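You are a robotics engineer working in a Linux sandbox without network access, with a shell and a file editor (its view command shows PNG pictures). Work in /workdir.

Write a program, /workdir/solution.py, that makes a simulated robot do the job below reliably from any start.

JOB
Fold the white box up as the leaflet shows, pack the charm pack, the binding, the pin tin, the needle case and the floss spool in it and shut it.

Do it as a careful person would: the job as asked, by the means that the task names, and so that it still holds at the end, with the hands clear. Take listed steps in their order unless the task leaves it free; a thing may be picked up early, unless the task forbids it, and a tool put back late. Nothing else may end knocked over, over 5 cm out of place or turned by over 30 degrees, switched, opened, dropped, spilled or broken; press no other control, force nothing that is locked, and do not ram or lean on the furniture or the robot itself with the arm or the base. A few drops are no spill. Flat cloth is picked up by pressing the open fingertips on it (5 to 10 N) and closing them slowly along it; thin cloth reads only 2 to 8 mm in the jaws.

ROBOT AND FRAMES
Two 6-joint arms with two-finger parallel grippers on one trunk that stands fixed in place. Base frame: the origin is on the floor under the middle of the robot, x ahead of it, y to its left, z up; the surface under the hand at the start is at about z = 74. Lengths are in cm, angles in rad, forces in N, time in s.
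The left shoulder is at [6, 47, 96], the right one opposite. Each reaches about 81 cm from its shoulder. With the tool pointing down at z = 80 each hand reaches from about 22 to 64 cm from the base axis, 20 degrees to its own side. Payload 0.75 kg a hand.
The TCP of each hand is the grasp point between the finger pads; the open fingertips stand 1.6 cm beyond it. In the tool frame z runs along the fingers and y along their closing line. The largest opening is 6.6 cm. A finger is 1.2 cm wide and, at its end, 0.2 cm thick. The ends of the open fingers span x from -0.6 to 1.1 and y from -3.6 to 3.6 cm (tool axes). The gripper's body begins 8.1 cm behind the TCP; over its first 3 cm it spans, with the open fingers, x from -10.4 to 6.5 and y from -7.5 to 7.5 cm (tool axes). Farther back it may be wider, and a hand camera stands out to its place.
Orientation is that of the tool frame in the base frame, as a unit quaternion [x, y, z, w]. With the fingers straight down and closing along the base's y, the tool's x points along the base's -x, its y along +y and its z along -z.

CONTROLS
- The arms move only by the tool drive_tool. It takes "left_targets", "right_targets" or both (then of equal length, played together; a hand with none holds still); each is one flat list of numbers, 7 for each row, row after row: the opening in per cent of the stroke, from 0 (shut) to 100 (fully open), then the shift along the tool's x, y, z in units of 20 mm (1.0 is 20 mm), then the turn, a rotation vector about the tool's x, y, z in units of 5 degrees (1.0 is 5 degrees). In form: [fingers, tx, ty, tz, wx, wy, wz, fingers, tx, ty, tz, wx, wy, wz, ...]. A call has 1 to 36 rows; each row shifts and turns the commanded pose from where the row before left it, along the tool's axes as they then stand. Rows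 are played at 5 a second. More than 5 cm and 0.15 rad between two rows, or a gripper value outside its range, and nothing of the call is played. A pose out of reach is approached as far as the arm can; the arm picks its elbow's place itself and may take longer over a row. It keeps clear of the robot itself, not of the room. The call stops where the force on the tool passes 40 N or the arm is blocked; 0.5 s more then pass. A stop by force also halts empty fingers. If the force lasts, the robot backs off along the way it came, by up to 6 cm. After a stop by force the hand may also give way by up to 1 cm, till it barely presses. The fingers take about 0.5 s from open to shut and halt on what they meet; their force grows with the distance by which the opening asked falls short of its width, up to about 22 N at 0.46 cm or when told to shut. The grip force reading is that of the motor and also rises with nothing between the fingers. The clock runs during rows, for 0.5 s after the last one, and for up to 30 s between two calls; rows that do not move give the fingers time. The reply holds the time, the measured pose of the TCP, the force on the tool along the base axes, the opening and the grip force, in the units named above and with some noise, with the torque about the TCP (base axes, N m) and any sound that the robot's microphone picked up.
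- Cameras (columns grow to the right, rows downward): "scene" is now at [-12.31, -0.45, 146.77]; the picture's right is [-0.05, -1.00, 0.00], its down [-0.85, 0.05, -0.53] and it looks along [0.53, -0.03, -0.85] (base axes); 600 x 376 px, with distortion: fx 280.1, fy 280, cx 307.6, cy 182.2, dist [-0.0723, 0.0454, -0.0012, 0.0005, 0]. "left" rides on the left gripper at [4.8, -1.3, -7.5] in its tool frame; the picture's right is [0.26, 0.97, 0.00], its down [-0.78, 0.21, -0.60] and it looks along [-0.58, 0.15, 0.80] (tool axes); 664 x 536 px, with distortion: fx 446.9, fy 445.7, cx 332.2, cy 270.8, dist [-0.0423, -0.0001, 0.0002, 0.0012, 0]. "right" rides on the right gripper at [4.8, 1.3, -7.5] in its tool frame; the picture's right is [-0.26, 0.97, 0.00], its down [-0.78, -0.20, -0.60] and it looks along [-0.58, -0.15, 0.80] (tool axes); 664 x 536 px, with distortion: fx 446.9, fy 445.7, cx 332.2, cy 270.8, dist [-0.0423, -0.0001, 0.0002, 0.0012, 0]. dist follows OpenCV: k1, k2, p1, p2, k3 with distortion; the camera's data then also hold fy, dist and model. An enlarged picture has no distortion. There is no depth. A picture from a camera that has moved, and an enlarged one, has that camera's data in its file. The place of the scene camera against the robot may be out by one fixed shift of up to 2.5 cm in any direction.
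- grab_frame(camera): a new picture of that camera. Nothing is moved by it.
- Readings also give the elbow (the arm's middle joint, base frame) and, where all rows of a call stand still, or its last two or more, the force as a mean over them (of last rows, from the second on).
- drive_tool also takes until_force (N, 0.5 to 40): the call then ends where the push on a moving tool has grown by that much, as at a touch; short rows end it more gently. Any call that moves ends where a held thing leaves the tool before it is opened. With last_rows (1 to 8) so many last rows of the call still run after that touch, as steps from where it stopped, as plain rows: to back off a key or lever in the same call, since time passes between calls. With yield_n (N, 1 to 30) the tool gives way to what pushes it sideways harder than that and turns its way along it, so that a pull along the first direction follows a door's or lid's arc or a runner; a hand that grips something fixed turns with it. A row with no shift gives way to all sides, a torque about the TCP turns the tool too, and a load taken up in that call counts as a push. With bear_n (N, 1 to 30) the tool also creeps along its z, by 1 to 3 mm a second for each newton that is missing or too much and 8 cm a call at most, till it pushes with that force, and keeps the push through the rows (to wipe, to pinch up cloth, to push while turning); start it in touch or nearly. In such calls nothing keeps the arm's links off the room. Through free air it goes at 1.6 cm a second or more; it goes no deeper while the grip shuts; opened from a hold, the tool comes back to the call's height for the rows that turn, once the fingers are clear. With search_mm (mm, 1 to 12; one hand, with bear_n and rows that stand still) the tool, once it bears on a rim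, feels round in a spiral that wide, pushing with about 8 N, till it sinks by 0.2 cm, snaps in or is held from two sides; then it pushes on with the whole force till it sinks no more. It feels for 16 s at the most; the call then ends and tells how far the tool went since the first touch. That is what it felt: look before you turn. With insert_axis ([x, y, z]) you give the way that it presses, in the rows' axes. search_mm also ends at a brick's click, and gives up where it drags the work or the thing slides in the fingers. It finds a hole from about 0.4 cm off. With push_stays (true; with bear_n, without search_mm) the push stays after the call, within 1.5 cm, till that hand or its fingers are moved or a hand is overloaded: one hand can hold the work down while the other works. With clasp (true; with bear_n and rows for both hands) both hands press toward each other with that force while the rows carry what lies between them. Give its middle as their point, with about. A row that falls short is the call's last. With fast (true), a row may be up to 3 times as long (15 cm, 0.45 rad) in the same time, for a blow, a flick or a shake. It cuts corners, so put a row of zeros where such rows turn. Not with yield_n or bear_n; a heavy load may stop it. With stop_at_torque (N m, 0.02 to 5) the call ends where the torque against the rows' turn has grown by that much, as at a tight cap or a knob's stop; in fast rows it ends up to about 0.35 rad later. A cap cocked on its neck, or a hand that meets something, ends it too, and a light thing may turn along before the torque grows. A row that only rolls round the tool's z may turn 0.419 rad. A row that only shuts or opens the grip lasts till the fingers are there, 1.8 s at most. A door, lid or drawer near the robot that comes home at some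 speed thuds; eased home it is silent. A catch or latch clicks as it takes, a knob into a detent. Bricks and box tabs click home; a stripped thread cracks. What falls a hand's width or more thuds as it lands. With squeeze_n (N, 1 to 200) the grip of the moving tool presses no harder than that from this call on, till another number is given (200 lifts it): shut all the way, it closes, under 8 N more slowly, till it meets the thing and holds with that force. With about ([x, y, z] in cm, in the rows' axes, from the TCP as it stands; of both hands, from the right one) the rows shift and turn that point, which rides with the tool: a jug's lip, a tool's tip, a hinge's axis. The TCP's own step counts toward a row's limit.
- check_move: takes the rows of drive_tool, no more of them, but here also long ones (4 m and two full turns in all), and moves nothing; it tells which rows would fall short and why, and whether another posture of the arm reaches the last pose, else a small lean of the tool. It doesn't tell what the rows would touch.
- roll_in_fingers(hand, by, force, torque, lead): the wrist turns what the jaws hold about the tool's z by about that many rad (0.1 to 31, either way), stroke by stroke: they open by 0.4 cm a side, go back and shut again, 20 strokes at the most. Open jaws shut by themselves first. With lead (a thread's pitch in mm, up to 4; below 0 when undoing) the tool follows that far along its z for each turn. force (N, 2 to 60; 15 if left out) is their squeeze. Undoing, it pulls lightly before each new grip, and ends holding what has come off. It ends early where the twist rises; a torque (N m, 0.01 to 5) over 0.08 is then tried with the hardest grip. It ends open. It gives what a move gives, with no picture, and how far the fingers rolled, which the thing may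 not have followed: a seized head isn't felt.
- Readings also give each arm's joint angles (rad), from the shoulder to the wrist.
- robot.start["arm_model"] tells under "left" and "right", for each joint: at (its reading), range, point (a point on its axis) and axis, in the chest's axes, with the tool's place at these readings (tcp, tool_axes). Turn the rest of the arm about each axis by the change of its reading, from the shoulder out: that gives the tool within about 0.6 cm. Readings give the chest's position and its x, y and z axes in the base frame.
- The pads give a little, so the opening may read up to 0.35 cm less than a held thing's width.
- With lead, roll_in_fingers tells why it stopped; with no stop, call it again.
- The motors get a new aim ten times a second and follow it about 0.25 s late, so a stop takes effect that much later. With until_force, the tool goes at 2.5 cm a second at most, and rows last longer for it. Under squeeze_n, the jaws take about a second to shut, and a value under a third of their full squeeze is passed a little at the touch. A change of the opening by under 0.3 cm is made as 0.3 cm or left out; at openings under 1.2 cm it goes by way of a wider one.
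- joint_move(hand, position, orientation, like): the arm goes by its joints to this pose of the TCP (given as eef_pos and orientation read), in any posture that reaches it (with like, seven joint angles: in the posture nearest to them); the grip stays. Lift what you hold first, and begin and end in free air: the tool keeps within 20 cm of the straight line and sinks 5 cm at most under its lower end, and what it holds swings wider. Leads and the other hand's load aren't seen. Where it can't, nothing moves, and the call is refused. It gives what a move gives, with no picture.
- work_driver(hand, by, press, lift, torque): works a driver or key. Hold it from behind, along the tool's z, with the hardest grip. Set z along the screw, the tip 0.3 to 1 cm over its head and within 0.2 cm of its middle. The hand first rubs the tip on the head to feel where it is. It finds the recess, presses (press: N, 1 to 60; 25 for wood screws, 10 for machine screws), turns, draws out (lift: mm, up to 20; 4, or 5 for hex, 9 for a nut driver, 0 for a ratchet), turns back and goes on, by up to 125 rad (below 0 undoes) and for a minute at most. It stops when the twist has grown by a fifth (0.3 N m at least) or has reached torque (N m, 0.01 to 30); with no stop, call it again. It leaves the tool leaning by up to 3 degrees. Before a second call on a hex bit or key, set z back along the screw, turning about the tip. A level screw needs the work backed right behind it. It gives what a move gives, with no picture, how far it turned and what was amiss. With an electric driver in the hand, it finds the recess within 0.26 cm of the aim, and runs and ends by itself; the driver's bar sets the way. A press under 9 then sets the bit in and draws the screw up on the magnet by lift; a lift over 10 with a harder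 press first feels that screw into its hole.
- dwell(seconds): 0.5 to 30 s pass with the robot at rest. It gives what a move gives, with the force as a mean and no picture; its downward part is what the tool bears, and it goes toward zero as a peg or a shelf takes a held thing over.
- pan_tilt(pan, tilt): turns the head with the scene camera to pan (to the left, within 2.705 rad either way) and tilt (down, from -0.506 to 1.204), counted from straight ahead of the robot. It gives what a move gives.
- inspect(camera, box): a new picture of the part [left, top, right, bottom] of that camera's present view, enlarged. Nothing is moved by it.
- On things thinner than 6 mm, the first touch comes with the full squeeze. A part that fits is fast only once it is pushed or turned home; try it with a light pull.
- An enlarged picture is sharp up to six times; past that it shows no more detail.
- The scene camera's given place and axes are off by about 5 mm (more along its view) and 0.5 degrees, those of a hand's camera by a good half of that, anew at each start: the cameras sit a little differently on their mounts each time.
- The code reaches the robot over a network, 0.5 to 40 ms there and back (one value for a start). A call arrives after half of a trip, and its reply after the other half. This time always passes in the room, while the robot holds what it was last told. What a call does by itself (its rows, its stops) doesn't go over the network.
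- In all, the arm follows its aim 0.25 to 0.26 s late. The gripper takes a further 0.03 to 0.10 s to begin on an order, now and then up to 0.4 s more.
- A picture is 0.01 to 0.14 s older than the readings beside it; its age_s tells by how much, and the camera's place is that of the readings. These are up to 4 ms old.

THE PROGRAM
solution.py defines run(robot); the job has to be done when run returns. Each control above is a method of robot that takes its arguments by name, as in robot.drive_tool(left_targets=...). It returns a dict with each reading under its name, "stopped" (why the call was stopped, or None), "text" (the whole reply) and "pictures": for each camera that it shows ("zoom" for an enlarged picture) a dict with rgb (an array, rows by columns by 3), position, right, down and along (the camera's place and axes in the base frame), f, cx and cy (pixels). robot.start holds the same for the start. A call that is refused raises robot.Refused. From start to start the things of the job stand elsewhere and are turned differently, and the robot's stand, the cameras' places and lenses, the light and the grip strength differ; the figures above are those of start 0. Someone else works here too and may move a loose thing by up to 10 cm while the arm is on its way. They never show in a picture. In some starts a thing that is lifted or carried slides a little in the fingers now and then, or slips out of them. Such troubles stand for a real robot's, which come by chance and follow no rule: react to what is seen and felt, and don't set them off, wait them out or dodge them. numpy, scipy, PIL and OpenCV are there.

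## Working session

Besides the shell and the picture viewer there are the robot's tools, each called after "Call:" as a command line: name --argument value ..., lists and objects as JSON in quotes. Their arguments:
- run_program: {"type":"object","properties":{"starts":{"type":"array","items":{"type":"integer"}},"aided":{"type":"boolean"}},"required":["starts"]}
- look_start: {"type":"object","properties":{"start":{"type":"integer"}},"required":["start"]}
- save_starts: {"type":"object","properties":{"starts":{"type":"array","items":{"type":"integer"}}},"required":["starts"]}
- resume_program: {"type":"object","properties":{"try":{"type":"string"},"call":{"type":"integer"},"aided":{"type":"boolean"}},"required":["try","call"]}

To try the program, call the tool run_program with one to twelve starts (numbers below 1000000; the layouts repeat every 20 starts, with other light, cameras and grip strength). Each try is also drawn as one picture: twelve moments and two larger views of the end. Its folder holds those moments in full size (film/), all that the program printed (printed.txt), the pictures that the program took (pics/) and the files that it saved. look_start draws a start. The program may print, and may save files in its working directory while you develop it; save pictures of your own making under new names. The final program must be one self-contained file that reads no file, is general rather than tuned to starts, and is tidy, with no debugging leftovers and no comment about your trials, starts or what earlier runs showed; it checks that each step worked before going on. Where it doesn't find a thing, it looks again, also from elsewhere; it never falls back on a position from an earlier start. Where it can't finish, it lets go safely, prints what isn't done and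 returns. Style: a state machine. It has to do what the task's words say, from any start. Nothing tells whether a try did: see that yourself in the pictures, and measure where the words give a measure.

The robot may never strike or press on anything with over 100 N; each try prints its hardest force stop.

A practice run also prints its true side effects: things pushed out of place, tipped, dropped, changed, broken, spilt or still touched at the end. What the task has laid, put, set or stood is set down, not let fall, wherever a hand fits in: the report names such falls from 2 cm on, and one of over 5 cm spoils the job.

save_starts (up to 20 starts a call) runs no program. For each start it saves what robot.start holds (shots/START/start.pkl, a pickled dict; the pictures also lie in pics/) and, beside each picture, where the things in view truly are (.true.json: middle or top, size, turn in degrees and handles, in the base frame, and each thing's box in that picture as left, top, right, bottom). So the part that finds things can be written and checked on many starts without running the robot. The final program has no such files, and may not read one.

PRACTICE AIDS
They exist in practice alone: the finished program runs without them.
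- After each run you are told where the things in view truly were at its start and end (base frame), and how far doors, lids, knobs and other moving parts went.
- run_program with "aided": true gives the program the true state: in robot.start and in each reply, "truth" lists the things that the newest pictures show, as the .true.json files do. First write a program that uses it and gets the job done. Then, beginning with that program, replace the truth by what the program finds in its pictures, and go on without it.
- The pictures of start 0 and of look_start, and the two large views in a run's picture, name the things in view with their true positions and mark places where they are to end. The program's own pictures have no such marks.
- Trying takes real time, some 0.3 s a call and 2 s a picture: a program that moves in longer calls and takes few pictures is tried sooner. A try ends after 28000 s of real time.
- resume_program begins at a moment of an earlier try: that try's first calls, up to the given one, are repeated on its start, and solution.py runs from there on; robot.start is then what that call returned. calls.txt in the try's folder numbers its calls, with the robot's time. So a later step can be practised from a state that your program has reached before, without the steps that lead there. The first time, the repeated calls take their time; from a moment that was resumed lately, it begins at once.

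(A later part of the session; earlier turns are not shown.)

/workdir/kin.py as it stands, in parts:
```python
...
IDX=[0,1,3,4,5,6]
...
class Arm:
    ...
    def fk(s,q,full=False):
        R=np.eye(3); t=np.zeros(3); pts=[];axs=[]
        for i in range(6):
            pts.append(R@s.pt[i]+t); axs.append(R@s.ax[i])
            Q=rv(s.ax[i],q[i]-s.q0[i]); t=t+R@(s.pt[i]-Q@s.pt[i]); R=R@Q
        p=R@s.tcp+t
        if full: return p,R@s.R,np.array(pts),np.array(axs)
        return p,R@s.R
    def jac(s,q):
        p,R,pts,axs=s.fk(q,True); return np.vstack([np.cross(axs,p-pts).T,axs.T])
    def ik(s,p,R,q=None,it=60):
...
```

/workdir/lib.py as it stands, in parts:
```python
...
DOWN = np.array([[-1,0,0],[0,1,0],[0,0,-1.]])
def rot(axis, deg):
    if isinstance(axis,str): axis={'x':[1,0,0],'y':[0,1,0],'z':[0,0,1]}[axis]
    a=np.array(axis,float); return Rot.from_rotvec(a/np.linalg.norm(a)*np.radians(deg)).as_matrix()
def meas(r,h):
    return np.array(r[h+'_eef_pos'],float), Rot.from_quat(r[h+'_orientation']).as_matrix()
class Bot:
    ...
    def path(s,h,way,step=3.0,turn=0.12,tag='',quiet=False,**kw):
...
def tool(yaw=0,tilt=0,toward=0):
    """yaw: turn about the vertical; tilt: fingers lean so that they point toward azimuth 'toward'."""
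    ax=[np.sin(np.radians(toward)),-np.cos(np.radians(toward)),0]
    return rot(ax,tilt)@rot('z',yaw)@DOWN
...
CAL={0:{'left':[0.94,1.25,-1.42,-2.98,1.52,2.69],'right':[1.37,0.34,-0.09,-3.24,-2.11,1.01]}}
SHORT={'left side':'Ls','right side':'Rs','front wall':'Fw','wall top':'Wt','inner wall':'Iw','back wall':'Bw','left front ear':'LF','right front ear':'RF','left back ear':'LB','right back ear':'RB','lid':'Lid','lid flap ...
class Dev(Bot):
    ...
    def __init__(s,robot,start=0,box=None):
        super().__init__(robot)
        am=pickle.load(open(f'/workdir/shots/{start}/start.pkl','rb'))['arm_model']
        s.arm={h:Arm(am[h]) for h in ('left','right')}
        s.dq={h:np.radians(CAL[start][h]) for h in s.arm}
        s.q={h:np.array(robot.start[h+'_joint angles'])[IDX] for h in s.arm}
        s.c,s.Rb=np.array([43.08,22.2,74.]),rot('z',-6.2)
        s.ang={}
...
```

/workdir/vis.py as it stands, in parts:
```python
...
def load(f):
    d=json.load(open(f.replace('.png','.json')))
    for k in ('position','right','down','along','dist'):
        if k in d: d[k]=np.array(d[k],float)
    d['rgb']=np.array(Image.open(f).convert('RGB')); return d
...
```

```bash
cd /workdir; cat > lib2.py <<'EOF'
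import numpy as np, pickle
from scipy.spatial.transform import Rotation as Rot
from kin import Arm, IDX
from lib import rot, meas, DOWN, tool, SHORT, CAL
np.set_printoptions(suppress=True,linewidth=200)
KJ=np.array([43,265,227,10,37,10.4])*100
UP=np.array([0,0,1.])
def rv(v): return Rot.from_rotvec(v).as_matrix()
def rl(R): return Rot.from_matrix(R).as_rotvec()
class Hand:
    """Poses are those of the point between the fingertips, in the frame of the box."""
    def __init__(s,rig,name,am,dq):
        s.rig=rig; s.n=name; s.arm=Arm(am); s.dq=np.radians(dq)
        s.cmd=meas(rig.last,name); s.g=rig.last[name+'_gripper_width']; s.off=np.zeros(6); s.aim=None
    @property
    def q(s): return np.array(s.rig.last[s.n+'_joint angles'])[IDX]
    @property
    def w(s): return s.rig.last[s.n+'_gripper_width']
    @property
    def F(s): return s.rig.Rb.T@np.array(s.rig.last[s.n+'_contact_force'])
    def pose(s):
        b=s.rig; p,R=meas(b.last,s.n); q=s.q
        p0,R0=s.arm.fk(q); p1,R1=s.arm.fk(q+s.dq); Rt=R1@R0.T@R
        return b.Rb.T@(p+p1-p0+1.6*Rt[:,2]-b.c), b.Rb.T@Rt
    def conv(s,p,R,push=None,at=None,q=None):
        b=s.rig; p=np.array(p,float)
        at=b.c+b.Rb@(p if at is None else np.array(at,float))
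        R=b.Rb@R; p=b.c+b.Rb@p-1.6*R[:,2]; A=s.arm
        q,e=A.ik(p,R,s.q if q is None else q)
        if e>0.1: print('IK miss',s.n,p.round(1),round(e,2),q.round(2))
        d=-s.dq
        if push is not None:
            f=b.Rb@np.array(push,float); d=d+A.jac(q).T@np.r_[f,np.cross(at-p,f)]/KJ
        p0,R0=A.fk(q); p1,R1=A.fk(q+d)
        p,R=p+p1-p0,R1@R0.T@R
        tip=p+1.6*R[:,2]+s.off[:3]; R=rv(s.off[3:])@R
        return tip-1.6*R[:,2],R,q
    def rows(s,way,step,turn):
        out=[]; q=None
        for w in way:
            w=tuple(w)+(None,)*(5-len(w)); p,R,q=s.conv(w[0],w[1],w[3],w[4],q)
            g0=s.g; g1=g0 if w[2] is None else w[2]; p0,R0=s.cmd; r=rl(R0.T@R)
            n=int(max(1,np.ceil(np.linalg.norm(p-p0)/step-1e-6),np.ceil(np.linalg.norm(r)/turn-1e-6)))
            for i in range(n):
                out.append(np.r_[np.clip(g1/6.6*100,0,100),(R0@rv(r*i/n)).T@(p-p0)/n/2,np.degrees(r/n)/5])
            s.cmd=(p,R); s.g=g1; s.aim=w
        return out
    def go(s,way,tag=None,step=2.5,turn=0.12,**kw):
        if not isinstance(way,list): way=[way]
        rows=s.rows(way,step,turn)
        for i in range(0,len(rows),36):
            r=s.rig.call('drive_tool',**{s.n+'_targets':[float(x) for x in np.ravel(rows[i:i+36])]},**kw)
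            if r['stopped']:
                print('   STOP',r['stopped'][:90]); s.cmd=meas(r,s.n); break
        if tag is not None: s.tell(tag)
        return r
    def err(s):
        p,R=s.pose(); return np.r_[np.array(s.aim[0])-p,rl(s.aim[1]@R.T)]
    def learn(s,mask=(1,1,1,1,1,1),gain=1.0):
        e=s.err()*mask*gain; Rb=s.rig.Rb
        s.off=np.clip(s.off+np.r_[Rb@e[:3],Rb@e[3:]],-np.r_[[1.5]*3,[.08]*3],np.r_[[1.5]*3,[.08]*3])
    def settle(s,way,tag=None,n=3,mask=(1,1,1,1,1,1),tol=0.1,**kw):
        s.go(way,**kw)
        for i in range(n):
            e=s.err()*mask
            if np.abs(e[:3]).max()<tol and np.abs(e[3:]).max()<tol/10: break
            s.learn(mask,0.8); s.go(s.aim)
        if tag is not None: s.tell(tag)
    def tell(s,tag):
        e=-s.err(); p,R=s.pose()
        print(f"[{s.rig.n}] {tag} {s.n[0]} p={np.round(p,1)} e={np.round(e[:3],2)} {np.round(np.degrees(e[3:]),1)} F={np.round(s.F).astype(int)} w={s.w} | {s.rig.truth()}")
class Rig:
    def __init__(s,robot,start=0,n=0):
        s.r=robot; s.last=robot.start; s.n=n; s.ang={}; s.T={}
        am=pickle.load(open(f'/workdir/shots/{start}/start.pkl','rb'))['arm_model']
        s.c,s.Rb=np.array([43.08,22.2,74.]),rot('z',-6.2)
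        s.L,s.R=[Hand(s,h,am[h],CAL[start][h]) for h in ('left','right')]
        s.take(robot.start)
    def take(s,r):
        if 'left_eef_pos' in r: s.last=r
        for t in r.get('truth') or []:
            s.T[t['name']]=t
            if t['name'][10:] in SHORT: s.ang[SHORT[t['name'][10:]]]=t['now']
        for l in r['text'].split('\n'):
            if any(k in l.lower() for k in ('sound','click','thud','crack')): print('   SOUND',l[:100])
    def call(s,f,**kw):
        r=getattr(s.r,f)(**kw); s.n+=1; s.take(r); return r
    def pic(s,cam): return s.call('grab_frame',camera=cam)['pictures'][cam]
    def look(s,w=45,at=(0,5,3)):
        pic=s.r.start['pictures']['scene'] if 'scene' in s.r.start.get('pictures',{}) else s.pic('scene')
        d=s.c+s.Rb@np.array(at,float)-pic['position']; z=d@pic['along']
        cx,cy=pic['cx']+pic['f']*(d@pic['right'])/z,pic['cy']+pic['f']*(d@pic['down'])/z
        hw=w/2/z*pic['f']; hh=hw*376/600
        return s.call('inspect',camera='scene',box=[int(max(0,cx-hw)),int(max(0,cy-hh)),int(cx+hw),int(cy+hh)])
    def boxpose(s):
        t=s.T['white box']; yaw=t['yaw']; ys=[]
        for a,b,k in (('left side','right side',0),('front wall','back wall',90)):
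            if 'white box '+a in s.T and 'white box '+b in s.T:
                d=np.array(s.T['white box '+b]['pivot'])-s.T['white box '+a]['pivot']
                ys.append((np.degrees(np.arctan2(d[1],d[0]))-k+180)%360-180)
        if ys and abs(np.mean(ys)-yaw)<1.5: yaw=np.mean(ys)
        return np.r_[t['centre'][:2],74.],yaw
    def truth(s):
        if 'white box' not in s.T: return ''
        t=s.T['white box']; c,yaw=s.boxpose(); d=s.Rb.T@(np.array(t['centre'])-s.c); out=''
        dy=yaw-np.degrees(np.arctan2(s.Rb[1,0],s.Rb[0,0]))
        if np.abs(d-[0,0,0.1]).max()>0.15 or abs(dy)>0.7 or t['tilt']: out+=f"box{np.round(d,1)} yaw{dy:.0f} tilt{t['tilt']} "
        old=getattr(s,'old',{}); s.old=dict(s.ang)
        return out+' '.join(f'{k}={v:.0f}' for k,v in s.ang.items() if abs(v-old.get(k,0))>0.6)
    def rebox(s):
        s.c,yaw=s.boxpose(); s.Rb=rot('z',yaw); print('box',s.c[:2],round(yaw,1),' '.join(f'{k}={v:.0f}' for k,v in s.ang.items() if abs(v)>0.5))
def straddle(tip,out,lean,w,flip):
    """Pose with the inner fingertip at 'tip', the outer one toward 'out', leaning inward by 'lean' degrees."""
    out=np.array(out,float); a=np.radians(lean)
    y=out*np.cos(a)+UP*np.sin(a); z=out*np.sin(a)-UP*np.cos(a)
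    return np.array(tip,float)+y*w/2,np.array([np.cross(y*flip,z),y*flip,z]).T
EOF
cat > solution.py <<'EOF'
import sys; sys.path.insert(0,'/workdir')
from lib2 import *
def edge_roll(b,H,hinge,out,flip,width=4.8,N=16,S=8,top=42):
    hinge=np.array(hinge,float); out=np.array(out,float); edge=hinge+width*out
    def byO(o,lean,w,z):
        a=np.radians(lean); tip=edge+o*out+z*UP-w*(out*np.cos(a)+UP*np.sin(a))
        return straddle(tip,out,lean,w,flip)+(w,)
    H.go(byO(0.6,-6,6.6,8),squeeze_n=200)
    H.settle(byO(0.6,-6,6.6,0.8),'over')
    H.go(byO(0.6,-6,6.6,0)+(-6*UP,edge),'down',step=0.4)
    H.go(byO(-0.4,-6,6.2,0)+(-5*UP,edge),'prepush',step=0.4)
    edge=edge-0.4*out
    H.go([byO(0,-5,5.9,0)+(-9*UP,edge),byO(0,-4,5.9,0)+(-13*UP,edge),byO(0,-3,5.6,0)+(-N*UP,edge-2*out)],'land',squeeze_n=S)
    tip=edge-5.4*out+0.3*UP
    H.go([straddle(tip,out,l,5.4,flip)+(g,-N*UP,tip) for l,g in ((-2,5.3),(-1,5.0),(0,5.0),(1,4.7),(2,4.7),(4,4.4))],'bite')
    for l0 in range(4,top,10):
        w=H.w; H.learn((0,0,0,1,1,1),0.6)
        H.go([straddle(tip,out,l,w,flip)+(4.0,-N*UP,tip) for l in np.linspace(l0,l0+10,5)[1:]],f'roll{l0+10}')
    H.go(straddle(tip+0.3*UP,out,l0+10,w,flip)+(4.0,),'unload')
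    H.go([straddle(tip+0.4*UP,out,l0+10,6.6,flip)+(6.6,),straddle(tip+0.6*UP,out,25,6.6,flip),straddle(tip+6*UP,out,10,6.6,flip)],'off',squeeze_n=200)
    b.rebox()
def run(robot):
    b=Rig(robot); L,R=b.L,b.R
    R.go(((-10,-50,28),tool(0)),step=4); L.go(((-20,35,28),tool(0)),step=4); b.pic('scene'); b.rebox()
    L.go(((0,5,15),tool(-90)),step=4)
    edge_roll(b,L,(-9.15,4,0),(-1,0,0),-1)
    b.call('dwell',seconds=10); b.rebox()
    edge_roll(b,L,(9.15,4,0),(1,0,0),1)
    b.pic('left')
EOF
```

```text
(no output)
```

Call:
run_program --starts '[0]' --aided true

```text
start 0: the program ran to its end; ended at 56 s after 35 calls; force stops 0; side effects: none; picture: runs/011_start0/film.png
truly, at the start (base frame, cm): white box middle [43.1, 22.2, 74.1], turned -6.0 degrees; charm pack middle [52.4, -8.8, 75.7], turned -86.0 degrees; white box inside top [43.1, 22.4, 74.3], turned -6.0 degrees; binding middle [47.4, -16.4, 75.9], turned -90.0 degrees; pin tin middle [42.4, -8.4, 75.7], turned -90.0 degrees; needle case middle [33.4, -10.0, 75.6], turned -96.0 degrees; floss spool middle [37.9, -16.9, 76.0], turned -90.0 degrees; white box left side middle [31.6, 23.5, 74.1], turned to 0.0 degrees (shut 90.0, open 0.0); white box front wall middle [41.8, 10.2, 74.1], turned to -0.0 degrees (shut 90.0, open 0.0); white box wall top middle [41.5, 7.5, 74.1], turned to -0.0 degrees (shut 90.0, open 0.0); white box left front ear middle [30.3, 11.3, 74.1], turned to -0.0 degrees (shut 90.0, open 0.0); white box back wall middle [44.5, 34.2, 74.1], turned to -0.0 degrees (shut 90.0, open 0.0); white box right side middle [54.6, 20.9, 74.1], turned to 0.0 degrees (shut 90.0, open 0.0); white box inner wall middle [41.2, 4.8, 74.1], turned to 0.0 degrees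 (shut 90.0, open 0.0); white box left back ear middle [33.0, 35.4, 74.1], turned to 0.0 degrees (shut 90.0, open 0.0); white box right front ear middle [53.2, 8.8, 74.1], turned to -0.0 degrees (shut 90.0, open 0.0)
truly, at the end (base frame, cm): white box middle [43.3, 22.7, 74.1], turned -3.0 degrees; charm pack middle [52.4, -8.8, 75.7], turned -86.0 degrees; white box inside top [43.3, 22.9, 74.3], turned -3.0 degrees; binding middle [47.4, -16.4, 75.9], turned -90.0 degrees; pin tin middle [42.4, -8.4, 75.7], turned -90.0 degrees; needle case middle [33.4, -10.0, 75.6], turned -96.0 degrees; floss spool middle [37.9, -16.9, 76.0], turned -90.0 degrees; white box right side middle [54.8, 22.0, 74.4], turned to 5.7 degrees (shut 90.0, open 0.0); white box right back ear middle [55.5, 34.0, 74.4], turned to 0.0 degrees (shut 90.0, open 0.0); white box back wall middle [44.0, 34.8, 74.1], turned to 0.0 degrees (shut 90.0, open 0.0); white box right front ear middle [54.0, 9.8, 74.4], turned to 0.0 degrees (shut 90.0, open 0.0); leaflet middle [75.7, 24.4, 87.3], turned -79.0 degrees; white box front wall middle [42.5, 10.7, 74.2], turned to 0.1 degrees (shut 90.0, open 0.0); white box right lid wing middle [55.2, 46.0, 74.2], turned to 0.0 degrees (shut 90.0, open 0.0); white box wall top middle [42.4, 7.9, 74.2], turned to -0.0 degrees (shut 90.0, open 0.0); white box lid middle [44.7, 46.3, 74.2], turned to -0.0 degrees (shut 90.0, open 0.0)
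truly, parts that move: white box left side turns from 90 (shut) to 0 (open) degrees: 0 at the start, 0 to 1 on the way, 1 at the end; white box front wall turns from 90 (shut) to 0 (open) degrees: -0 at the start, -0 to 0.1 on the way, 0.1 at the end; white box wall top turns from 90 (shut) to 0 (open) degrees: -0 at the start, -0 to -0 on the way, -0 at the end; white box left front ear turns from 90 (shut) to 0 (open) degrees: -0 at the start, -0 to 0.1 on the way, 0.1 at the end; white box back wall turns from 90 (shut) to 0 (open) degrees: -0 at the start, -0 to 0.2 on the way, 0 at the end; white box right side turns from 90 (shut) to 0 (open) degrees: 0 at the start, 0 to 18.7 on the way, 5.7 at the end; white box inner wall turns from 90 (shut) to 0 (open) degrees: 0 at the start, 0 to 0 on the way, 0 at the end; white box left back ear turns from 90 (shut) to 0 (open) degrees: 0 at the start, 0 to 0.5 on the way, 0.5 at the end
 -6.4 
[8] over l p=[-11.2   4.1   1.1] e=[ 0.07  0.05 -0.02] [ 0.1 -0.2  0.2] F=[3 0 3] w=6.6 | 
[9] down l p=[-11.6   4.2   0.1] e=[-0.31  0.21 -0.29] [ 0.3  0.4 -0.4] F=[1 0 5] w=6.6 | 
[10] prepush l p=[-11.7   4.2   0. ] e=[-1.24  0.19 -0.32] [ 0.6  1.2 -0.7] F=[-11   5  14] w=6.3 | 
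[11] land l p=[-11.7   4.2  -0.1] e=[-0.97  0.16 -0.28] [ 0.7  0.9 -0.8] F=[-11   3  23] w=5.48 | 
[12] bite l p=[-11.3   4.1   0.2] e=[-0.42  0.11 -0.33] [0.1 0.2 0.1] F=[-2  1 18] w=4.55 | 
[13] roll14 l p=[-10.9   4.2   0.4] e=[-0.55  0.15 -0.42] [ 0.5 -0.1 -0.9] F=[-5  1 18] w=3.83 | 
[14] roll24 l p=[-10.7   4.2   0.7] e=[-0.83  0.17 -0.42] [ 0.6 -0.3 -1.1] F=[-11   1  24] w=3.63 | 
[15] roll34 l p=[-10.5   4.2   0.9] e=[-0.85  0.18 -0.42] [ 0.5 -0.3 -1.2] F=[-13   2  28] w=3.46 | 
[16] roll44 l p=[-10.3   4.2   1.1] e=[-0.88  0.19 -0.43] [ 0.8 -0.2 -1.2] F=[-17   3  31] w=3.33 | 
[17] unload l p=[-10.    4.1   1.3] e=[-0.6   0.14 -0.46] [-0.5  0.7  1.2] F=[-7  3  2] w=3.96 | box[0.7 0.3 0.3] yaw2 tilt1 
[18] off l p=[-11.8   4.2   6.1] e=[-0.43  0.22 -0.74] [-0.9  1.3  1.4] F=[ 7 -2 -3] w=6.57 | box[0.7 0.6 0.2] yaw3 tilt0 Ls=1
box [43.9 22.7] -3.8 Ls=1
box [43.9 22.7] -3.8 Ls=1
[24] over l p=[11.2  4.1  1.1] e=[-0.07  0.1  -0.01] [0.2 0.3 0. ] F=[-11   4   2] w=6.57 | 
[25] down l p=[11.   4.  -0.1] e=[-0.28  0.01 -0.41] [ 0.4  0.5 -0. ] F=[-2  1  3] w=6.57 | 
[26] prepush l p=[10.7  4.  -0.1] e=[ 0.23  0.04 -0.45] [ 0.2 -0.1 -0.1] F=[15 -5  1] w=6.24 | 
[27] land l p=[10.8  4.1 -0.3] e=[ 0.03  0.06 -0.46] [-0.1  0.1 -0.2] F=[ 9 -3 11] w=5.58 | box[-0.3 -0.   0.2] yaw-0 tilt0 
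[28] bite l p=[10.8  4.1  0. ] e=[ 0.    0.07 -0.46] [ 0.4  0.3 -0.3] F=[ 9 -2 11] w=5.41 | box[-0.3 -0.   0.1] yaw0 tilt0 Rs=8
[29] roll14 l p=[10.7  4.1  0.5] e=[-0.11  0.13 -0.42] [-0.2  0.7  0.1] F=[11 -1  9] w=5.35 | box[-0.4 -0.   0.1] yaw0 tilt0 Rs=19
[30] roll24 l p=[9.9 4.2 0.7] e=[-0.73  0.16 -0.68] [0.2 1.  1.1] F=[ 2  0 13] w=3.89 | box[-0.4 -0.   0.1] yaw1 tilt0 Rs=6
[31] roll34 l p=[9.7 4.2 1.1] e=[-0.08  0.19 -0.26] [-1.1 -0.6  1.2] F=[ 3 -2 11] w=3.8 | box[-0.4 -0.   0.1] yaw1 tilt0 
[32] roll44 l p=[9.4 4.1 1.4] e=[-0.13  0.14 -0.24] [-1.4  0.7  0.3] F=[ 7  1 11] w=3.76 | box[-0.4 -0.   0.1] yaw1 tilt0 
[33] unload l p=[9.4 4.1 1.6] e=[-0.07  0.06 -0.3 ] [ 0.6 -0.5 -1.3] F=[ 3  0 -4] w=3.99 | box[-0.5 -0.   0.1] yaw1 tilt0 
[34] off l p=[11.2  3.8  7.1] e=[-0.17 -0.23  0.23] [ 0.6 -1.4 -1.8] F=[-9  3  2] w=6.57 | box[-0.6 -0.   0.1] yaw1 tilt0 
box [43.3 22.7] -3.2 Ls=1 Rs=6
```

```bash
cd /workdir; cat > solution.py <<'EOF'
import sys; sys.path.insert(0,'/workdir')
from lib2 import *
def first_bite(b,H,hinge,out,flip,width=4.8,N=18,S=8):
    hinge=np.array(hinge,float); out=np.array(out,float); edge=hinge+width*out
    def byO(o,lean,w,z=0):
        a=np.radians(lean); tip=edge+o*out+z*UP-w*(out*np.cos(a)+UP*np.sin(a))
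        return straddle(tip,out,lean,w,flip)+(w,)
    H.go(byO(0.6,-6,6.6,8),squeeze_n=200)
    H.settle(byO(0.6,-6,6.6,0.8),'over')
    H.go(byO(0.6,-6,6.6,-0.3)+(-7*UP,edge),'down',step=0.4)
    p,R=H.pose(); edge[2]=(p+flip*R[:,1]*H.w/2)[2]; print('table',edge[2].round(2))
    H.go([byO(0.6,-6,6.6,0.1),byO(-0.5,-6,6.2,0.1)],'prepush',step=0.4)
    edge=edge-0.4*out
    tip=edge-5.5*out+0.3*UP
    H.go([byO(0,-5,5.9)+(-6*UP,edge),byO(0,-4,5.9)+(-12*UP,edge),byO(0,-3,5.6)+(-N*UP,edge-2*out)]+
         [straddle(tip,out,l,5.5,flip)+(g,-N*UP,tip) for l,g in ((-2,5.3),(-1,5.0),(1,4.7),(3,4.4))],'bite',squeeze_n=S)
    roll(b,H,tip,out,flip,3,40,N)
def roll(b,H,tip,out,flip,l0,l1,N):
    w=H.w; p,R=H.pose(); tip=p-flip*R[:,1]*w/2
    H.go([straddle(tip,out,l,w,flip)+(max(0,w-2),-N*UP,tip) for l in np.linspace(l0,l1,8)[1:]],f'roll{l1}')
    w=H.w
    H.go(straddle(tip+0.4*UP,out,l1,w,flip)+(None,),'unload')
    H.go([straddle(tip+0.4*UP,out,l1,w,flip)+(6.6,),straddle(tip+0.6*UP,out,20,6.6,flip),straddle(tip+7*UP,out,10,6.6,flip)],'off',squeeze_n=200)
    b.rebox()
def rebite(b,H,hinge,out,flip,th,l1,width=4.8,N=18,S=8):
    hinge=np.array(hinge,float); out=np.array(out,float); d=0.7
    tip=hinge-d*out; w=d+width*np.cos(np.radians(th)); w0=min(6.6,w+0.7)
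    H.go(straddle(tip+7*UP,out,0,w0,flip)+(w0,),squeeze_n=200)
    H.settle(straddle(tip+1.0*UP,out,0,w0,flip),'over')
    H.go(straddle(tip,out,0,w0,flip)+(w0,-N*UP,tip),'down',step=0.6)
    H.go([straddle(tip,out,0,x,flip)+(g,-N*UP,tip) for x,g in ((w+0.2,w),(w-0.2,w-0.5),(w-0.2,w-0.8),(w-0.2,w-1))],'bite',squeeze_n=S)
    roll(b,H,tip,out,flip,0,l1,N)
def run(robot):
    b=Rig(robot); L,R=b.L,b.R
    R.go(((-10,-50,28),tool(0)),step=4); L.go(((-20,35,28),tool(0)),step=4); b.pic('scene'); b.rebox()
    L.go(((0,5,15),tool(-90)),step=4)
    for k,s in (('Ls',-1),('Rs',1)):
        for i in range(4):
            th=b.ang[k]
            if th<4: first_bite(b,L,(s*9.15,4,0),(s,0,0),s)
            elif th<80: rebite(b,L,(s*9.15,4,0),(s,0,0),s,th,40 if th<45 else 30)
        b.call('dwell',seconds=10); b.rebox()
    L.go(((-20,35,28),tool(0)),step=4); b.look()
EOF
```

```text
(no output)
```

Call:
run_program --starts '[0]' --aided true

```text
start 0: the program ran to its end; ended at 168 s after 86 calls; force stops 0; side effects: none; picture: runs/012_start0/film.png
truly, at the start (base frame, cm): white box middle [43.1, 22.2, 74.1], turned -6.0 degrees; charm pack middle [52.4, -8.8, 75.7], turned -86.0 degrees; white box inside top [43.1, 22.4, 74.3], turned -6.0 degrees; binding middle [47.4, -16.4, 75.9], turned -90.0 degrees; pin tin middle [42.4, -8.4, 75.7], turned -90.0 degrees; needle case middle [33.4, -10.0, 75.6], turned -96.0 degrees; floss spool middle [37.9, -16.9, 76.0], turned -90.0 degrees; white box left side middle [31.6, 23.5, 74.1], turned to 0.0 degrees (shut 90.0, open 0.0); white box front wall middle [41.8, 10.2, 74.1], turned to -0.0 degrees (shut 90.0, open 0.0); white box wall top middle [41.5, 7.5, 74.1], turned to -0.0 degrees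 (shut 90.0, open 0.0); white box left front ear middle [30.3, 11.3, 74.1], turned to -0.0 degrees (shut 90.0, open 0.0); white box back wall middle [44.5, 34.2, 74.1], turned to -0.0 degrees (shut 90.0, open 0.0); white box right side middle [54.6, 20.9, 74.1], turned to 0.0 degrees (shut 90.0, open 0.0); white box inner wall middle [41.2, 4.8, 74.1], turned to 0.0 degrees (shut 90.0, open 0.0); white box left back ear middle [33.0, 35.4, 74.1], turned to 0.0 degrees (shut 90.0, open 0.0); white box right front ear middle [53.2, 8.8, 74.1], turned to -0.0 degrees (shut 90.0, open 0.0)
truly, at the end (base frame, cm): white box middle [40.2, 23.1, 74.1], turned -6.0 degrees; charm pack middle [52.4, -8.8, 75.7], turned -86.0 degrees; white box inside top [40.3, 23.3, 74.3], turned -6.0 degrees; binding middle [47.4, -16.4, 75.9], turned -90.0 degrees; pin tin middle [42.4, -8.4, 75.7], turned -90.0 degrees; needle case middle [33.4, -10.0, 75.6], turned -96.0 degrees; floss spool middle [37.9, -16.9, 76.0], turned -90.0 degrees; white box left lid wing middle [32.2, 48.0, 74.2], turned to 0.2 degrees (shut 90.0, open 0.0); white box lid flap middle [43.8, 57.7, 74.1], turned to 0.0 degrees (shut 90.0, open 0.0); kit box parts board middle [43.4, -12.4, 74.4], turned -90.0 degrees; white box left back ear middle [30.3, 36.2, 75.3], turned to 0.1 degrees (shut 90.0, open 0.0); white box lid middle [42.7, 46.6, 74.1], turned to 0.0 degrees (shut 90.0, open 0.0); white box back wall middle [41.5, 35.1, 74.1], turned to -0.0 degrees (shut 90.0, open 0.0); white box right lid wing middle [53.2, 45.9, 74.2], turned to 0.1 degrees (shut 90.0, open 0.0)
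truly, parts that move: white box left side turns from 90 (shut) to 0 (open) degrees: 0 at the start, 0 to 65.4 on the way, 29.9 at the end; white box front wall turns from 90 (shut) to 0 (open) degrees: -0 at the start, -0 to 0.6 on the way, 0.1 at the end; white box wall top turns from 90 (shut) to 0 (open) degrees: -0 at the start, -0.1 to -0 on the way, -0.1 at the end; white box left front ear turns from 90 (shut) to 0 (open) degrees: -0 at the start, -0 to 1.1 on the way, 0.9 at the end; white box back wall turns from 90 (shut) to 0 (open) degrees: -0 at the start, -0 to 0.2 on the way, -0 at the end; white box right side turns from 90 (shut) to 0 (open) degrees: 0 at the start, 0 to 74.1 on the way, 37.6 at the end; white box inner wall turns from 90 (shut) to 0 (open) degrees: 0 at the start, 0 to 0 on the way, 0 at the end; white box left back ear turns from 90 (shut) to 0 (open) degrees: 0 at the start, 0 to 0.2 on the way, 0.1 at the end
 0.  0.1] yaw0 tilt0 
[52] off l p=[11.8  4.4  7.1] e=[-0.12  0.25 -0.31] [-0.1  0.3 -0.2] F=[-8  2 -1] w=6.6 | box[-0.4  0.4  0.1] yaw0 tilt0 
box [43.5 22.4] -6.0 Ls=30 LF=1 Rs=4
[57] over l p=[11.2  4.1  1.2] e=[-0.05  0.1   0.06] [0.1 0.3 0.1] F=[-5  2  1] w=6.6 | 
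[58] down l p=[11.2  4.1 -0.1] e=[-0.11  0.15 -0.13] [0.2 0.4 0.2] F=[-4  1  8] w=6.6 | 
table -0.45
[59] prepush l p=[10.8  4.2 -0.1] e=[ 0.47  0.19 -0.08] [-0.  -0.5  0.2] F=[15 -4  0] w=6.24 | 
[60] bite l p=[11.1  4.2 -0. ] e=[ 0.3   0.24 -0.02] [ 0.2 -0.1  0.2] F=[ 8 -2 17] w=5.28 | Rs=10
[61] roll40 l p=[10.6  4.4  1.5] e=[0.13 0.15 0.01] [-1.9  0.6  1.8] F=[ 5  0 13] w=4.65 | box[-0.4  0.1  0.1] yaw-0 tilt0 Rs=46
   STOP stopped in row 2 (left hand): the held thing left the tool; the commanded pose is now the 
[62] unload l p=[10.3  4.6  1.5] e=[ 0.04  0.36 -0.25] [-0.1  0.4  0.6] F=[-2  1 -2] w=3.23 | box[-0.7  0.   0.1] yaw-0 tilt0 Rs=21
[63] off l p=[11.5  4.2  7. ] e=[-0.22 -0.08 -0.39] [ 0.5  0.1 -0. ] F=[-6  1 -1] w=6.6 | box[-1.2  0.2  0.1] yaw-0 tilt0 
box [42.3 22.7] -6.3 Ls=30 LF=1 Rs=21
[68] over l p=[11.2  4.1  0.7] e=[-0.21  0.08 -0.26] [ 0.1  0.6 -0.1] F=[-11   3   2] w=5.91 | 
[69] down l p=[11.3  4.3 -0.2] e=[-0.11  0.26 -0.19] [ 0.5  0.2 -0.3] F=[-8  2 21] w=6.01 | 
[70] bite l p=[10.9  4.2 -0.2] e=[ 0.01  0.23 -0.19] [ 0.2  0.1 -0.4] F=[-5  1 21] w=5.21 | 
[71] roll40 l p=[10.5  4.3  1.4] e=[ 0.2   0.07 -0.07] [-1.3  4.1  1.7] F=[-2  1 16] w=4.59 | Rs=63
[72] unload l p=[10.8  4.7  1.5] e=[ 0.67  0.47 -0.15] [0.7 2.7 0.7] F=[1 0 1] w=3.96 | box[-0.2  0.2  0.1] yaw1 tilt0 Rs=58
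[73] off l p=[12.2  4.5  7.2] e=[ 0.57  0.24 -0.19] [0.8 2.6 0.8] F=[-10   2   1] w=6.53 | box[-0.7  0.3  0.1] yaw0 tilt0 Rs=30
box [41.6 23.1] -5.9 Ls=30 LF=1 Rs=30
[78] over l p=[11.3  4.   0.9] e=[ 0.07 -0.03 -0.12] [ 0.2 -0.2 -0.3] F=[12 -3 -4] w=5.54 | 
[79] down l p=[10.9  4.2 -0.1] e=[-0.33  0.19 -0.14] [ 0.5 -0.4 -0.4] F=[ 1  1 10] w=5.58 | 
[80] bite l p=[10.8  4.2 -0.1] e=[-0.03  0.21 -0.12] [ 0.7 -0.8 -0.2] F=[ 7 -2  9] w=4.75 | Rs=31
[81] roll40 l p=[9.7 4.3 1.3] e=[-0.46  0.1  -0.03] [-1.9  1.1  1.9] F=[6 0 7] w=3.8 | box[-0.9 -0.1  0.1] yaw2 tilt0 Rs=69
[82] unload l p=[10.   3.9  2. ] e=[ 0.12 -0.28  0.58] [-0.  -0.8 -0.1] F=[ 3 -1 -4] w=2.9 | box[-0.6 -0.3  0.1] yaw0 tilt0 Rs=74
[83] off l p=[11.5  3.9  7.3] e=[-0.09 -0.33 -0.08] [ 0.4 -0.4 -0.1] F=[-2 -1 -4] w=6.6 | box[-1.4 -0.1  0.1] yaw0 tilt0 Rs=38
box [40.2 23.1] -5.6 Ls=30 LF=1 Rs=38
box [40.2 23.1] -5.6 Ls=30 LF=1 Rs=38
```

```bash
cd /workdir; head -42 runs/012_start0/printed.txt | cut -c1-170 | grep -v over
```

```text
box [43.1 22.2] -6.4 
[9] down l p=[-11.4   4.1   0. ] e=[-0.15  0.11  0.  ] [0.  0.3 0.1] F=[ 0  1 17] w=6.6 | 
table -0.28
[10] prepush l p=[-11.6   4.1   0. ] e=[-1.19  0.05 -0.13] [ 0.7  1.1 -0.5] F=[-13   5  13] w=6.34 | 
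[11] bite l p=[-11.    4.    0.1] e=[-0.2  -0.02 -0.05] [ 0.1  0.2 -0.1] F=[-3  1 21] w=4.46 | 
[12] roll40 l p=[-10.    4.1   0.7] e=[ 0.5   0.11 -0.75] [ 1.  -3.  -1.9] F=[-2 -3 21] w=2.48 | 
[13] unload l p=[-10.2   4.    0.9] e=[-0.44 -0.01 -0.25] [ 0.3  0.2 -0.5] F=[0 0 2] w=2.41 | 
[14] off l p=[-12.3   4.1   6.9] e=[-0.28  0.16 -0.65] [ 0.4  0.8 -0.1] F=[ 7 -2 -4] w=6.6 | box[ 0.4 -0.1  0.1] yaw-0 tilt0 LF=1
box [43.5 22.1] -6.6 Fw=1 LF=1
[17] down l p=[-11.5   4.1   0.1] e=[-0.26  0.14  0.02] [ 0.1  0.5 -0.3] F=[-2  2 14] w=6.6 | 
table -0.25
[18] prepush l p=[-11.    4.1   0. ] e=[-0.66  0.05 -0.14] [ 0.4  0.3 -0.5] F=[-7  3  6] w=6.24 | 
[19] bite l p=[-11.2   4.    0.1] e=[-0.4  -0.   -0.08] [ 0.   0.2 -0.4] F=[-3  1 20] w=5.21 | Ls=7
[20] roll40 l p=[-10.6   4.1   1.4] e=[-0.01  0.12 -0.2 ] [ 1.4 -2.2 -2.1] F=[-10   1  28] w=4.95 | Ls=44
   STOP stopped in row 1 (left hand): the held thing left the tool; the commanded pose is now the 
[21] unload l p=[-10.9   4.    1.7] e=[-0.44  0.   -0.23] [ 0.6  0.3 -0.4] F=[2 0 0] w=3.43 | box[-0.2  0.1  0.1] yaw-0 tilt0 Ls=17
[22] off l p=[-12.3   4.3   6.8] e=[-0.41  0.32 -0.7 ] [ 0.3  1.3 -0. ] F=[ 8 -3 -3] w=6.6 | 
box [43.5 22.2] -6.9 Ls=17 LF=1
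[28] down l p=[-11.9   4.1   0. ] e=[-0.46  0.09  0.04] [0.4 0.9 0.7] F=[-3  3 23] w=5.94 | 
[29] bite l p=[-11.3   4.1  -0. ] e=[-0.27  0.12 -0.01] [0.4 0.5 0.9] F=[-4  4 22] w=4.62 | 
[30] roll40 l p=[-10.8   4.2   1.3] e=[-0.05  0.04 -0.17] [ 1.6 -2.1 -1.7] F=[-13   2  31] w=4.42 | Ls=56
[31] unload l p=[-10.8   4.    1.6] e=[-0.16 -0.11 -0.17] [ 0.4 -0.2 -0.2] F=[-6  1  3] w=4.22 | box[ 0.  -0.1  0.2] yaw0 tilt1 Ls=56
[32] off l p=[-12.2   4.2   7. ] e=[-0.04 -0.   -0.54] [0.  0.6 0.2] F=[ 7 -2 -2] w=6.6 | box[ 0.2 -0.1  0.1] yaw0 tilt0 Ls=25
box [43.7 22.1] -6.6 Ls=25 LF=1
[36] down l p=[-11.9   4.2  -0. ] e=[-0.53  0.17 -0.  ] [0.3 0.8 0.5] F=[-6  5 26] w=5.74 | 
[37] bite l p=[-11.1   4.2  -0. ] e=[-0.24  0.17 -0.04] [0.1 0.4 0.7] F=[-2  2 25] w=4.26 | 
[38] roll40 l p=[-10.7   4.3   1.2] e=[-0.09  0.06 -0.16] [ 1.2 -2.4 -2.4] F=[-12   2  32] w=4.06 | Ls=63
[39] unload l p=[-10.8   4.1   1.4] e=[-0.28 -0.05 -0.26] [ 0.3 -0.3 -0.4] F=[-5  3  3] w=3.99 | Ls=65
[40] off l p=[-12.5   4.2   6.9] e=[-0.22  0.02 -0.61] [0.1 0.6 0.3] F=[ 6 -2 -3] w=6.6 | box[ 0.2 -0.1  0.1] yaw0 tilt0 Ls=30
box [43.9 22. ] -6.4 Ls=30 Fw=1 LF=1
box [43.9 22. ] -6.4 Ls=30 Fw=1 LF=1
[47] down l p=[11.3  4.1 -0.1] e=[-0.01  0.1  -0.14] [0.2 0.3 0. ] F=[-12   2   7] w=6.57 | 
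table -0.46
[48] prepush l p=[11.   4.2 -0.2] e=[ 0.66  0.16 -0.12] [-0.1 -0.8  0.2] F=[15 -3  0] w=6.2 | 
[49] bite l p=[11.2  4.2 -0. ] e=[0.43 0.18 0.01] [-0.2 -0.5 -0.3] F=[ 8 -2 17] w=5.21 | Rs=7
[50] roll40 l p=[10.2  4.2  1. ] e=[-0.4   0.02 -0.53] [-1.9  1.1  1.6] F=[-4  0 15] w=3.04 | box[0.3 0.  0.1] yaw0 tilt0 Rs=4
[51] unload l p=[10.1  4.1  1.1] e=[ 0.33 -0.06 -0.09] [ 0.  -0.1 -0.5] F=[ 7 -2 -3] w=3.14 | box[0.2 0.  0.1] yaw0 tilt0 
```

```bash
cd /workdir; tail -5 runs/012_start0/calls.txt; cat > solution.py <<'EOF'
import sys; sys.path.insert(0,'/workdir')
from lib2 import *
def arc(th,r): return r*np.array([np.cos(np.radians(th)),np.sin(np.radians(th))])
def sweep(b,H,hinge,out,flip,th0,th1,width=4.8,N=12,hold=0,flat=0):
    hinge=np.array(hinge,float); out=np.array(out,float)
    d=min(2.8,6.1-arc(th0,width)[0]); tip=hinge-d*out; h=arc(th0,width)[1]-0.15
    h=min(h,2.7)
    H.go(straddle(tip+7*UP,out,0,6.6,flip)+(6.6,),squeeze_n=10)
    H.settle(straddle(tip+1.0*UP,out,0,6.6,flip),'over')
    H.go(straddle(tip,out,0,6.6,flip)+(6.6,-N*UP,tip),'down',step=0.6)
    way=[]
    for th in np.arange(th0,th1+0.1,(th1-th0)/round((th1-th0)/6)):
        e=arc(th,width)+[d,-0.15]; w=np.sqrt(max(e@e-h*h,0.1)); lean=np.degrees(np.arctan2(e[1],e[0])-np.arctan2(h,w))
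        lean=min(lean,45)
        way.append(straddle(tip,out,lean,w,flip)+(w-0.1,-N*UP,tip))
    for i in range(0,len(way),5): H.go(way[i:i+5],f'sweep w{way[i:i+5][-1][2]:.1f}')
    if hold: b.call('dwell',seconds=hold); H.tell('held')
    if flat:
        p,R=H.pose(); o=p+flip*R[:,1]*H.w/2; print('O tip',o.round(2))
        def byO(o,lean,w):
            a=np.radians(lean); return straddle(o-w*(out*np.cos(a)+UP*np.sin(a)),out,lean,w,flip)+(w,)
        H.go(byO(o,lean,w),'unload')
        H.go([byO(o,lean-(lean-5)*t,w+(5-w)*t) for t in np.linspace(0,1,8)],'free',squeeze_n=200)
        for th in (145,160,flat):
            e=arc(th,3.3); H.go(byO(hinge+e[0]*out+(e[1]+0.3)*UP,5,5),f'press{th}',step=0.5)
        H.go(byO(hinge-1.5*out+7*UP,5,5),'up',step=1)
    else:
        H.go(way[::-1][:len(way)*2//3:2]+[straddle(tip+0.5*UP,out,5,6.6,flip)+(6.6,),straddle(tip+7*UP,out,0,6.6,flip)],'off',squeeze_n=200)
    b.rebox()
def run(robot):
    robot.start=robot.drive_tool(left_targets=[100,0,0,0,0,0,0])
    b=Rig(robot); L,R=b.L,b.R; b.pic('scene'); b.rebox()
    L.go(((0,5,15),tool(-90)),step=4)
    sweep(b,L,(-9.15,4,0),(-1,0,0),-1,b.ang['Ls'],90)
    sweep(b,L,(9.15,4,0),(1,0,0),1,b.ang['Rs'],90,hold=15)
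    sweep(b,L,(-9.15,4,0),(-1,0,0),-1,b.ang['Ls'],130)
    sweep(b,L,(9.15,4,0),(1,0,0),1,b.ang['Rs'],130,flat=172)
    b.call('dwell',seconds=20); b.rebox()
    L.go(((-20,35,28),tool(0)),step=4); b.look()
EOF
```

```text
82 152.0 s drive_tool
83 154.7 s drive_tool
84 165.2 s dwell
85 168.4 s drive_tool
86 168.4 s inspect
```

Call:
resume_program --try "012_start0" --call 85 --aided true

```text
start 0: the program ran to its end; ended at 274 s after 52 calls; force stops 2, the hardest at 40 N; side effects: none; picture: runs/013_start0/film.png
truly, at the start (base frame, cm): white box middle [43.1, 22.2, 74.1], turned -6.0 degrees; charm pack middle [52.4, -8.8, 75.7], turned -86.0 degrees; white box inside top [43.1, 22.4, 74.3], turned -6.0 degrees; binding middle [47.4, -16.4, 75.9], turned -90.0 degrees; pin tin middle [42.4, -8.4, 75.7], turned -90.0 degrees; needle case middle [33.4, -10.0, 75.6], turned -96.0 degrees; floss spool middle [37.9, -16.9, 76.0], turned -90.0 degrees; white box left side middle [31.6, 23.5, 74.1], turned to 0.0 degrees (shut 90.0, open 0.0); white box front wall middle [41.8, 10.2, 74.1], turned to -0.0 degrees (shut 90.0, open 0.0); white box wall top middle [41.5, 7.5, 74.1], turned to -0.0 degrees (shut 90.0, open 0.0); white box left front ear middle [30.3, 11.3, 74.1], turned to -0.0 degrees (shut 90.0, open 0.0); white box back wall middle [44.5, 34.2, 74.1], turned to -0.0 degrees (shut 90.0, open 0.0); white box right side middle [54.6, 20.9, 74.1], turned to 0.0 degrees (shut 90.0, open 0.0); white box inner wall middle [41.2, 4.8, 74.1], turned to 0.0 degrees (shut 90.0, open 0.0); white box left back ear middle [33.0, 35.4, 74.1], turned to 0.0 degrees (shut 90.0, open 0.0); white box right front ear middle [53.2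, 8.8, 74.1], turned to -0.0 degrees (shut 90.0, open 0.0)
truly, at the end (base frame, cm): white box middle [37.9, 23.9, 74.1], turned -7.0 degrees; charm pack middle [52.4, -8.8, 75.7], turned -86.0 degrees; white box inside top [37.9, 24.0, 74.3], turned -7.0 degrees; binding middle [47.4, -16.4, 75.9], turned -90.0 degrees; pin tin middle [42.4, -8.4, 75.7], turned -90.0 degrees; needle case middle [33.4, -10.0, 75.6], turned -96.0 degrees; floss spool middle [37.9, -16.9, 76.0], turned -90.0 degrees; white box left lid wing middle [30.5, 49.0, 74.2], turned to 0.2 degrees (shut 90.0, open 0.0); white box lid flap middle [42.4, 58.3, 74.2], turned to 0.0 degrees (shut 90.0, open 0.0); white box left back ear middle [28.5, 37.2, 75.6], turned to 0.1 degrees (shut 90.0, open 0.0); kit box parts board middle [43.4, -12.4, 74.4], turned -90.0 degrees; white box lid middle [41.0, 47.3, 74.1], turned to -0.0 degrees (shut 90.0, open 0.0); white box back wall middle [39.5, 35.8, 74.1], turned to 0.0 degrees (shut 90.0, open 0.0); white box right lid wing middle [51.5, 46.2, 74.2], turned to 0.1 degrees (shut 90.0, open 0.0); white box left side middle [26.9, 25.3, 75.6], turned to 36.0 degrees (shut 90.0, open 0.0)
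truly, parts that move: white box left side turns from 90 (shut) to 0 (open) degrees: 0 at the start, 0 to 70.6 on the way, 36 at the end; white box front wall turns from 90 (shut) to 0 (open) degrees: -0 at the start, -0 to 0.9 on the way, 0.1 at the end; white box wall top turns from 90 (shut) to 0 (open) degrees: -0 at the start, -0.2 to -0 on the way, -0.2 at the end; white box left front ear turns from 90 (shut) to 0 (open) degrees: -0 at the start, -0 to 1.1 on the way, 0.4 at the end; white box back wall turns from 90 (shut) to 0 (open) degrees: -0 at the start, -0 to 0.2 on the way, 0 at the end; white box right side turns from 90 (shut) to 0 (open) degrees: 0 at the start, 0 to 126.3 on the way, 67.4 at the end; white box inner wall turns from 90 (shut) to 0 (open) degrees: 0 at the start, 0 to 0 on the way, 0 at the end; white box left back ear turns from 90 (shut) to 0 (open) degrees: 0 at the start, 0 to 0.2 on the way, 0.1 at the end
 -1 12] w=4.36 | 
[22] off l p=[9.5 4.  5.6] e=[-0.63  0.01 -1.43] [0.8 1.2 0.3] F=[ 0 -1 -5] w=6.6 | box[-0.4  0.2  0.1] yaw-0 tilt0 Rs=51
box [41.3 23.1] -6.3 Ls=33 Rs=51 Fw=1
[26] over l p=[-10.3   4.1   0.9] e=[ 0.05  0.08 -0.08] [ 0.1 -0.1  0.1] F=[1 0 1] w=6.6 | 
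[27] down l p=[-10.8   4.3   0. ] e=[-0.45  0.27  0.03] [0.3 0.9 0.5] F=[-5  3 22] w=6.53 | 
[28] sweep w5.5 l p=[-10.3   4.3   0.7] e=[-0.52  0.3  -0.02] [ 1.   0.3 -0.2] F=[-8  3 24] w=5.54 | Ls=43
[29] sweep w4.5 l p=[-9.6  4.4  1.4] e=[-0.68  0.35  0.08] [ 1.3  0.2 -1.6] F=[-13   4  29] w=4.95 | Ls=70
   STOP stopped in row 5 (left hand): the force on the tool passed its limit at 40 N (the readings
[30] sweep w3.2 l p=[-9.1  4.3  1.7] e=[-0.84  0.33  0.51] [ 1.4  0.8 -2.1] F=[ 5 -1  5] w=4.06 | box[ 1.6 -0.   0.1] yaw0 tilt0 Ls=64
   STOP stopped in row 2 (left hand): the force on the tool passed its limit at 40 N (the readings
[31] sweep w2.6 l p=[-9.   4.3  1.7] e=[-0.97  0.28  0.71] [ 0.7  1.2 -1.6] F=[ 3  0 -1] w=4.39 | box[ 1.6 -0.1  0.1] yaw0 tilt0 Ls=40
[32] off l p=[-10.9   3.4   6.4] e=[-0.55 -0.57 -0.6 ] [-0.6  1.2  0.1] F=[ 6 -2 -4] w=6.6 | box[ 1.7 -0.3  0.1] yaw1 tilt0 Ls=36
box [43.  22.6] -5.6 Ls=36 Rs=50
[37] over l p=[9.7 4.  1. ] e=[ 0.03 -0.05  0.04] [ 0.1  0.1 -0. ] F=[-10   3   2] w=6.6 | 
[38] down l p=[ 9.7  4.1 -0.2] e=[ 0.06  0.07 -0.15] [ 0.5  0.  -0.1] F=[-8  2 13] w=6.6 | 
[39] sweep w5.3 l p=[9.1 4.1 0.9] e=[ 0.21  0.11 -0.09] [-0.   0.6  1.1] F=[ 6 -2 11] w=5.21 | Rs=73
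[40] sweep w3.8 l p=[8.3 4.1 1.2] e=[0.39 0.14 0.02] [-1.4  0.2  2.2] F=[ 2  0 11] w=3.8 | Rs=102
[41] sweep w2.2 l p=[7.5 4.2 0.8] e=[0.37 0.17 0.01] [-1.1  0.7  1.5] F=[ 6 -1 12] w=2.11 | Rs=126 RF=-0
O tip [8.28 4.2  1.55]
[42] unload l p=[7.8 4.2 1.1] e=[0.38 0.02 0.34] [ 0.1 -0.4  0.5] F=[-2  1  4] w=2.24 | Rs=120
[43] free l p=[6.  4.2 1.4] e=[0.18 0.01 0.09] [ 0.3 -0.5  0.1] F=[-8  1  2] w=5.05 | box[-2.7  0.5  0.2] yaw-1 tilt0 Rs=70
[44] press145 l p=[4.2 4.4 1.2] e=[ 0.27  0.42 -0.77] [0.6 0.4 0.1] F=[ 9 -2 -5] w=5.05 | box[-4.4  0.6  0.1] yaw-2 tilt0 
[45] press160 l p=[4.  4.3 0.8] e=[ 0.4   0.32 -0.38] [ 0.4 -0.   0.1] F=[ 8 -2 -3] w=5.05 | box[-4.8  0.6  0.1] yaw-2 tilt0 Rs=69
[46] press172 l p=[4.  4.3 0.7] e=[0.56 0.3  0.21] [ 0.2 -0.2  0.5] F=[1 0 1] w=5.05 | box[-4.8  0.6  0.1] yaw-2 tilt0 
[47] up l p=[4.8 4.1 5.6] e=[-0.32  0.08 -1.13] [1.  0.9 0.4] F=[ 0  0 -5] w=5.05 | box[-5.2  0.8  0.1] yaw-2 tilt0 Rs=67
box [37.9 23.9] -7.3 Ls=36 Rs=67
box [37.9 23.9] -7.3 Ls=36 Rs=67
```

```bash
cd /workdir; head -22 runs/013_start0/printed.txt | cut -c1-170 | grep -v over
```

```text
box [40.2 23.1] -6.0 
[8] down l p=[-10.9   4.1   0. ] e=[-0.4   0.07  0.04] [0.1 0.9 0.1] F=[-2  2 21] w=6.5 | 
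[9] sweep w5.5 l p=[-10.4   4.1   0.8] e=[-0.49  0.07 -0.03] [ 0.4  0.3 -0.4] F=[-7  3 20] w=5.58 | Ls=39
[10] sweep w4.6 l p=[-9.7  4.2  1.5] e=[-0.64  0.17  0.09] [ 0.9  0.2 -1.9] F=[-12   4  26] w=5.05 | Ls=66
[11] sweep w4.4 l p=[-9.6  4.2  1.6] e=[-0.67  0.16  0.11] [ 1.1  0.2 -2.3] F=[-14   4  29] w=4.95 | Ls=71
[12] off l p=[-10.8   3.8   6.5] e=[-0.26 -0.17 -0.46] [ 0.2  0.8 -0.2] F=[ 5 -2 -4] w=6.6 | box[ 1.5 -0.   0.1] yaw0 tilt0 Ls=33 Fw=1
box [41.7 22.9] -5.8 Ls=33 Rs=37 Fw=1
[18] down l p=[10.   4.2 -0.2] e=[-0.12  0.19 -0.15] [0.3 0.1 0. ] F=[-8  2 15] w=6.6 | 
[19] sweep w5.4 l p=[9.5 4.2 0.6] e=[-0.02  0.21 -0.13] [0.  0.8 0.5] F=[ 4 -1 14] w=5.45 | Rs=60
[20] sweep w4.3 l p=[8.9 4.2 1.2] e=[0.22 0.24 0.  ] [-0.9  0.2  2. ] F=[ 0  0 13] w=4.36 | Rs=88
[21] held l p=[8.9 4.2 1.2] e=[0.19 0.22 0.  ] [-0.6  0.1  1.5] F=[ 0 -1 12] w=4.36 | 
[22] off l p=[9.5 4.  5.6] e=[-0.63  0.01 -1.43] [0.8 1.2 0.3] F=[ 0 -1 -5] w=6.6 | box[-0.4  0.2  0.1] yaw-0 tilt0 Rs=51
box [41.3 23.1] -6.3 Ls=33 Rs=51 Fw=1
[27] down l p=[-10.8   4.3   0. ] e=[-0.45  0.27  0.03] [0.3 0.9 0.5] F=[-5  3 22] w=6.53 | 
[28] sweep w5.5 l p=[-10.3   4.3   0.7] e=[-0.52  0.3  -0.02] [ 1.   0.3 -0.2] F=[-8  3 24] w=5.54 | Ls=43
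[29] sweep w4.5 l p=[-9.6  4.4  1.4] e=[-0.68  0.35  0.08] [ 1.3  0.2 -1.6] F=[-13   4  29] w=4.95 | Ls=70
   STOP stopped in row 5 (left hand): the force on the tool passed its limit at 40 N (the readings
[30] sweep w3.2 l p=[-9.1  4.3  1.7] e=[-0.84  0.33  0.51] [ 1.4  0.8 -2.1] F=[ 5 -1  5] w=4.06 | box[ 1.6 -0.   0.1] yaw0 tilt0 Ls=64
   STOP stopped in row 2 (left hand): the force on the tool passed its limit at 40 N (the readings
```

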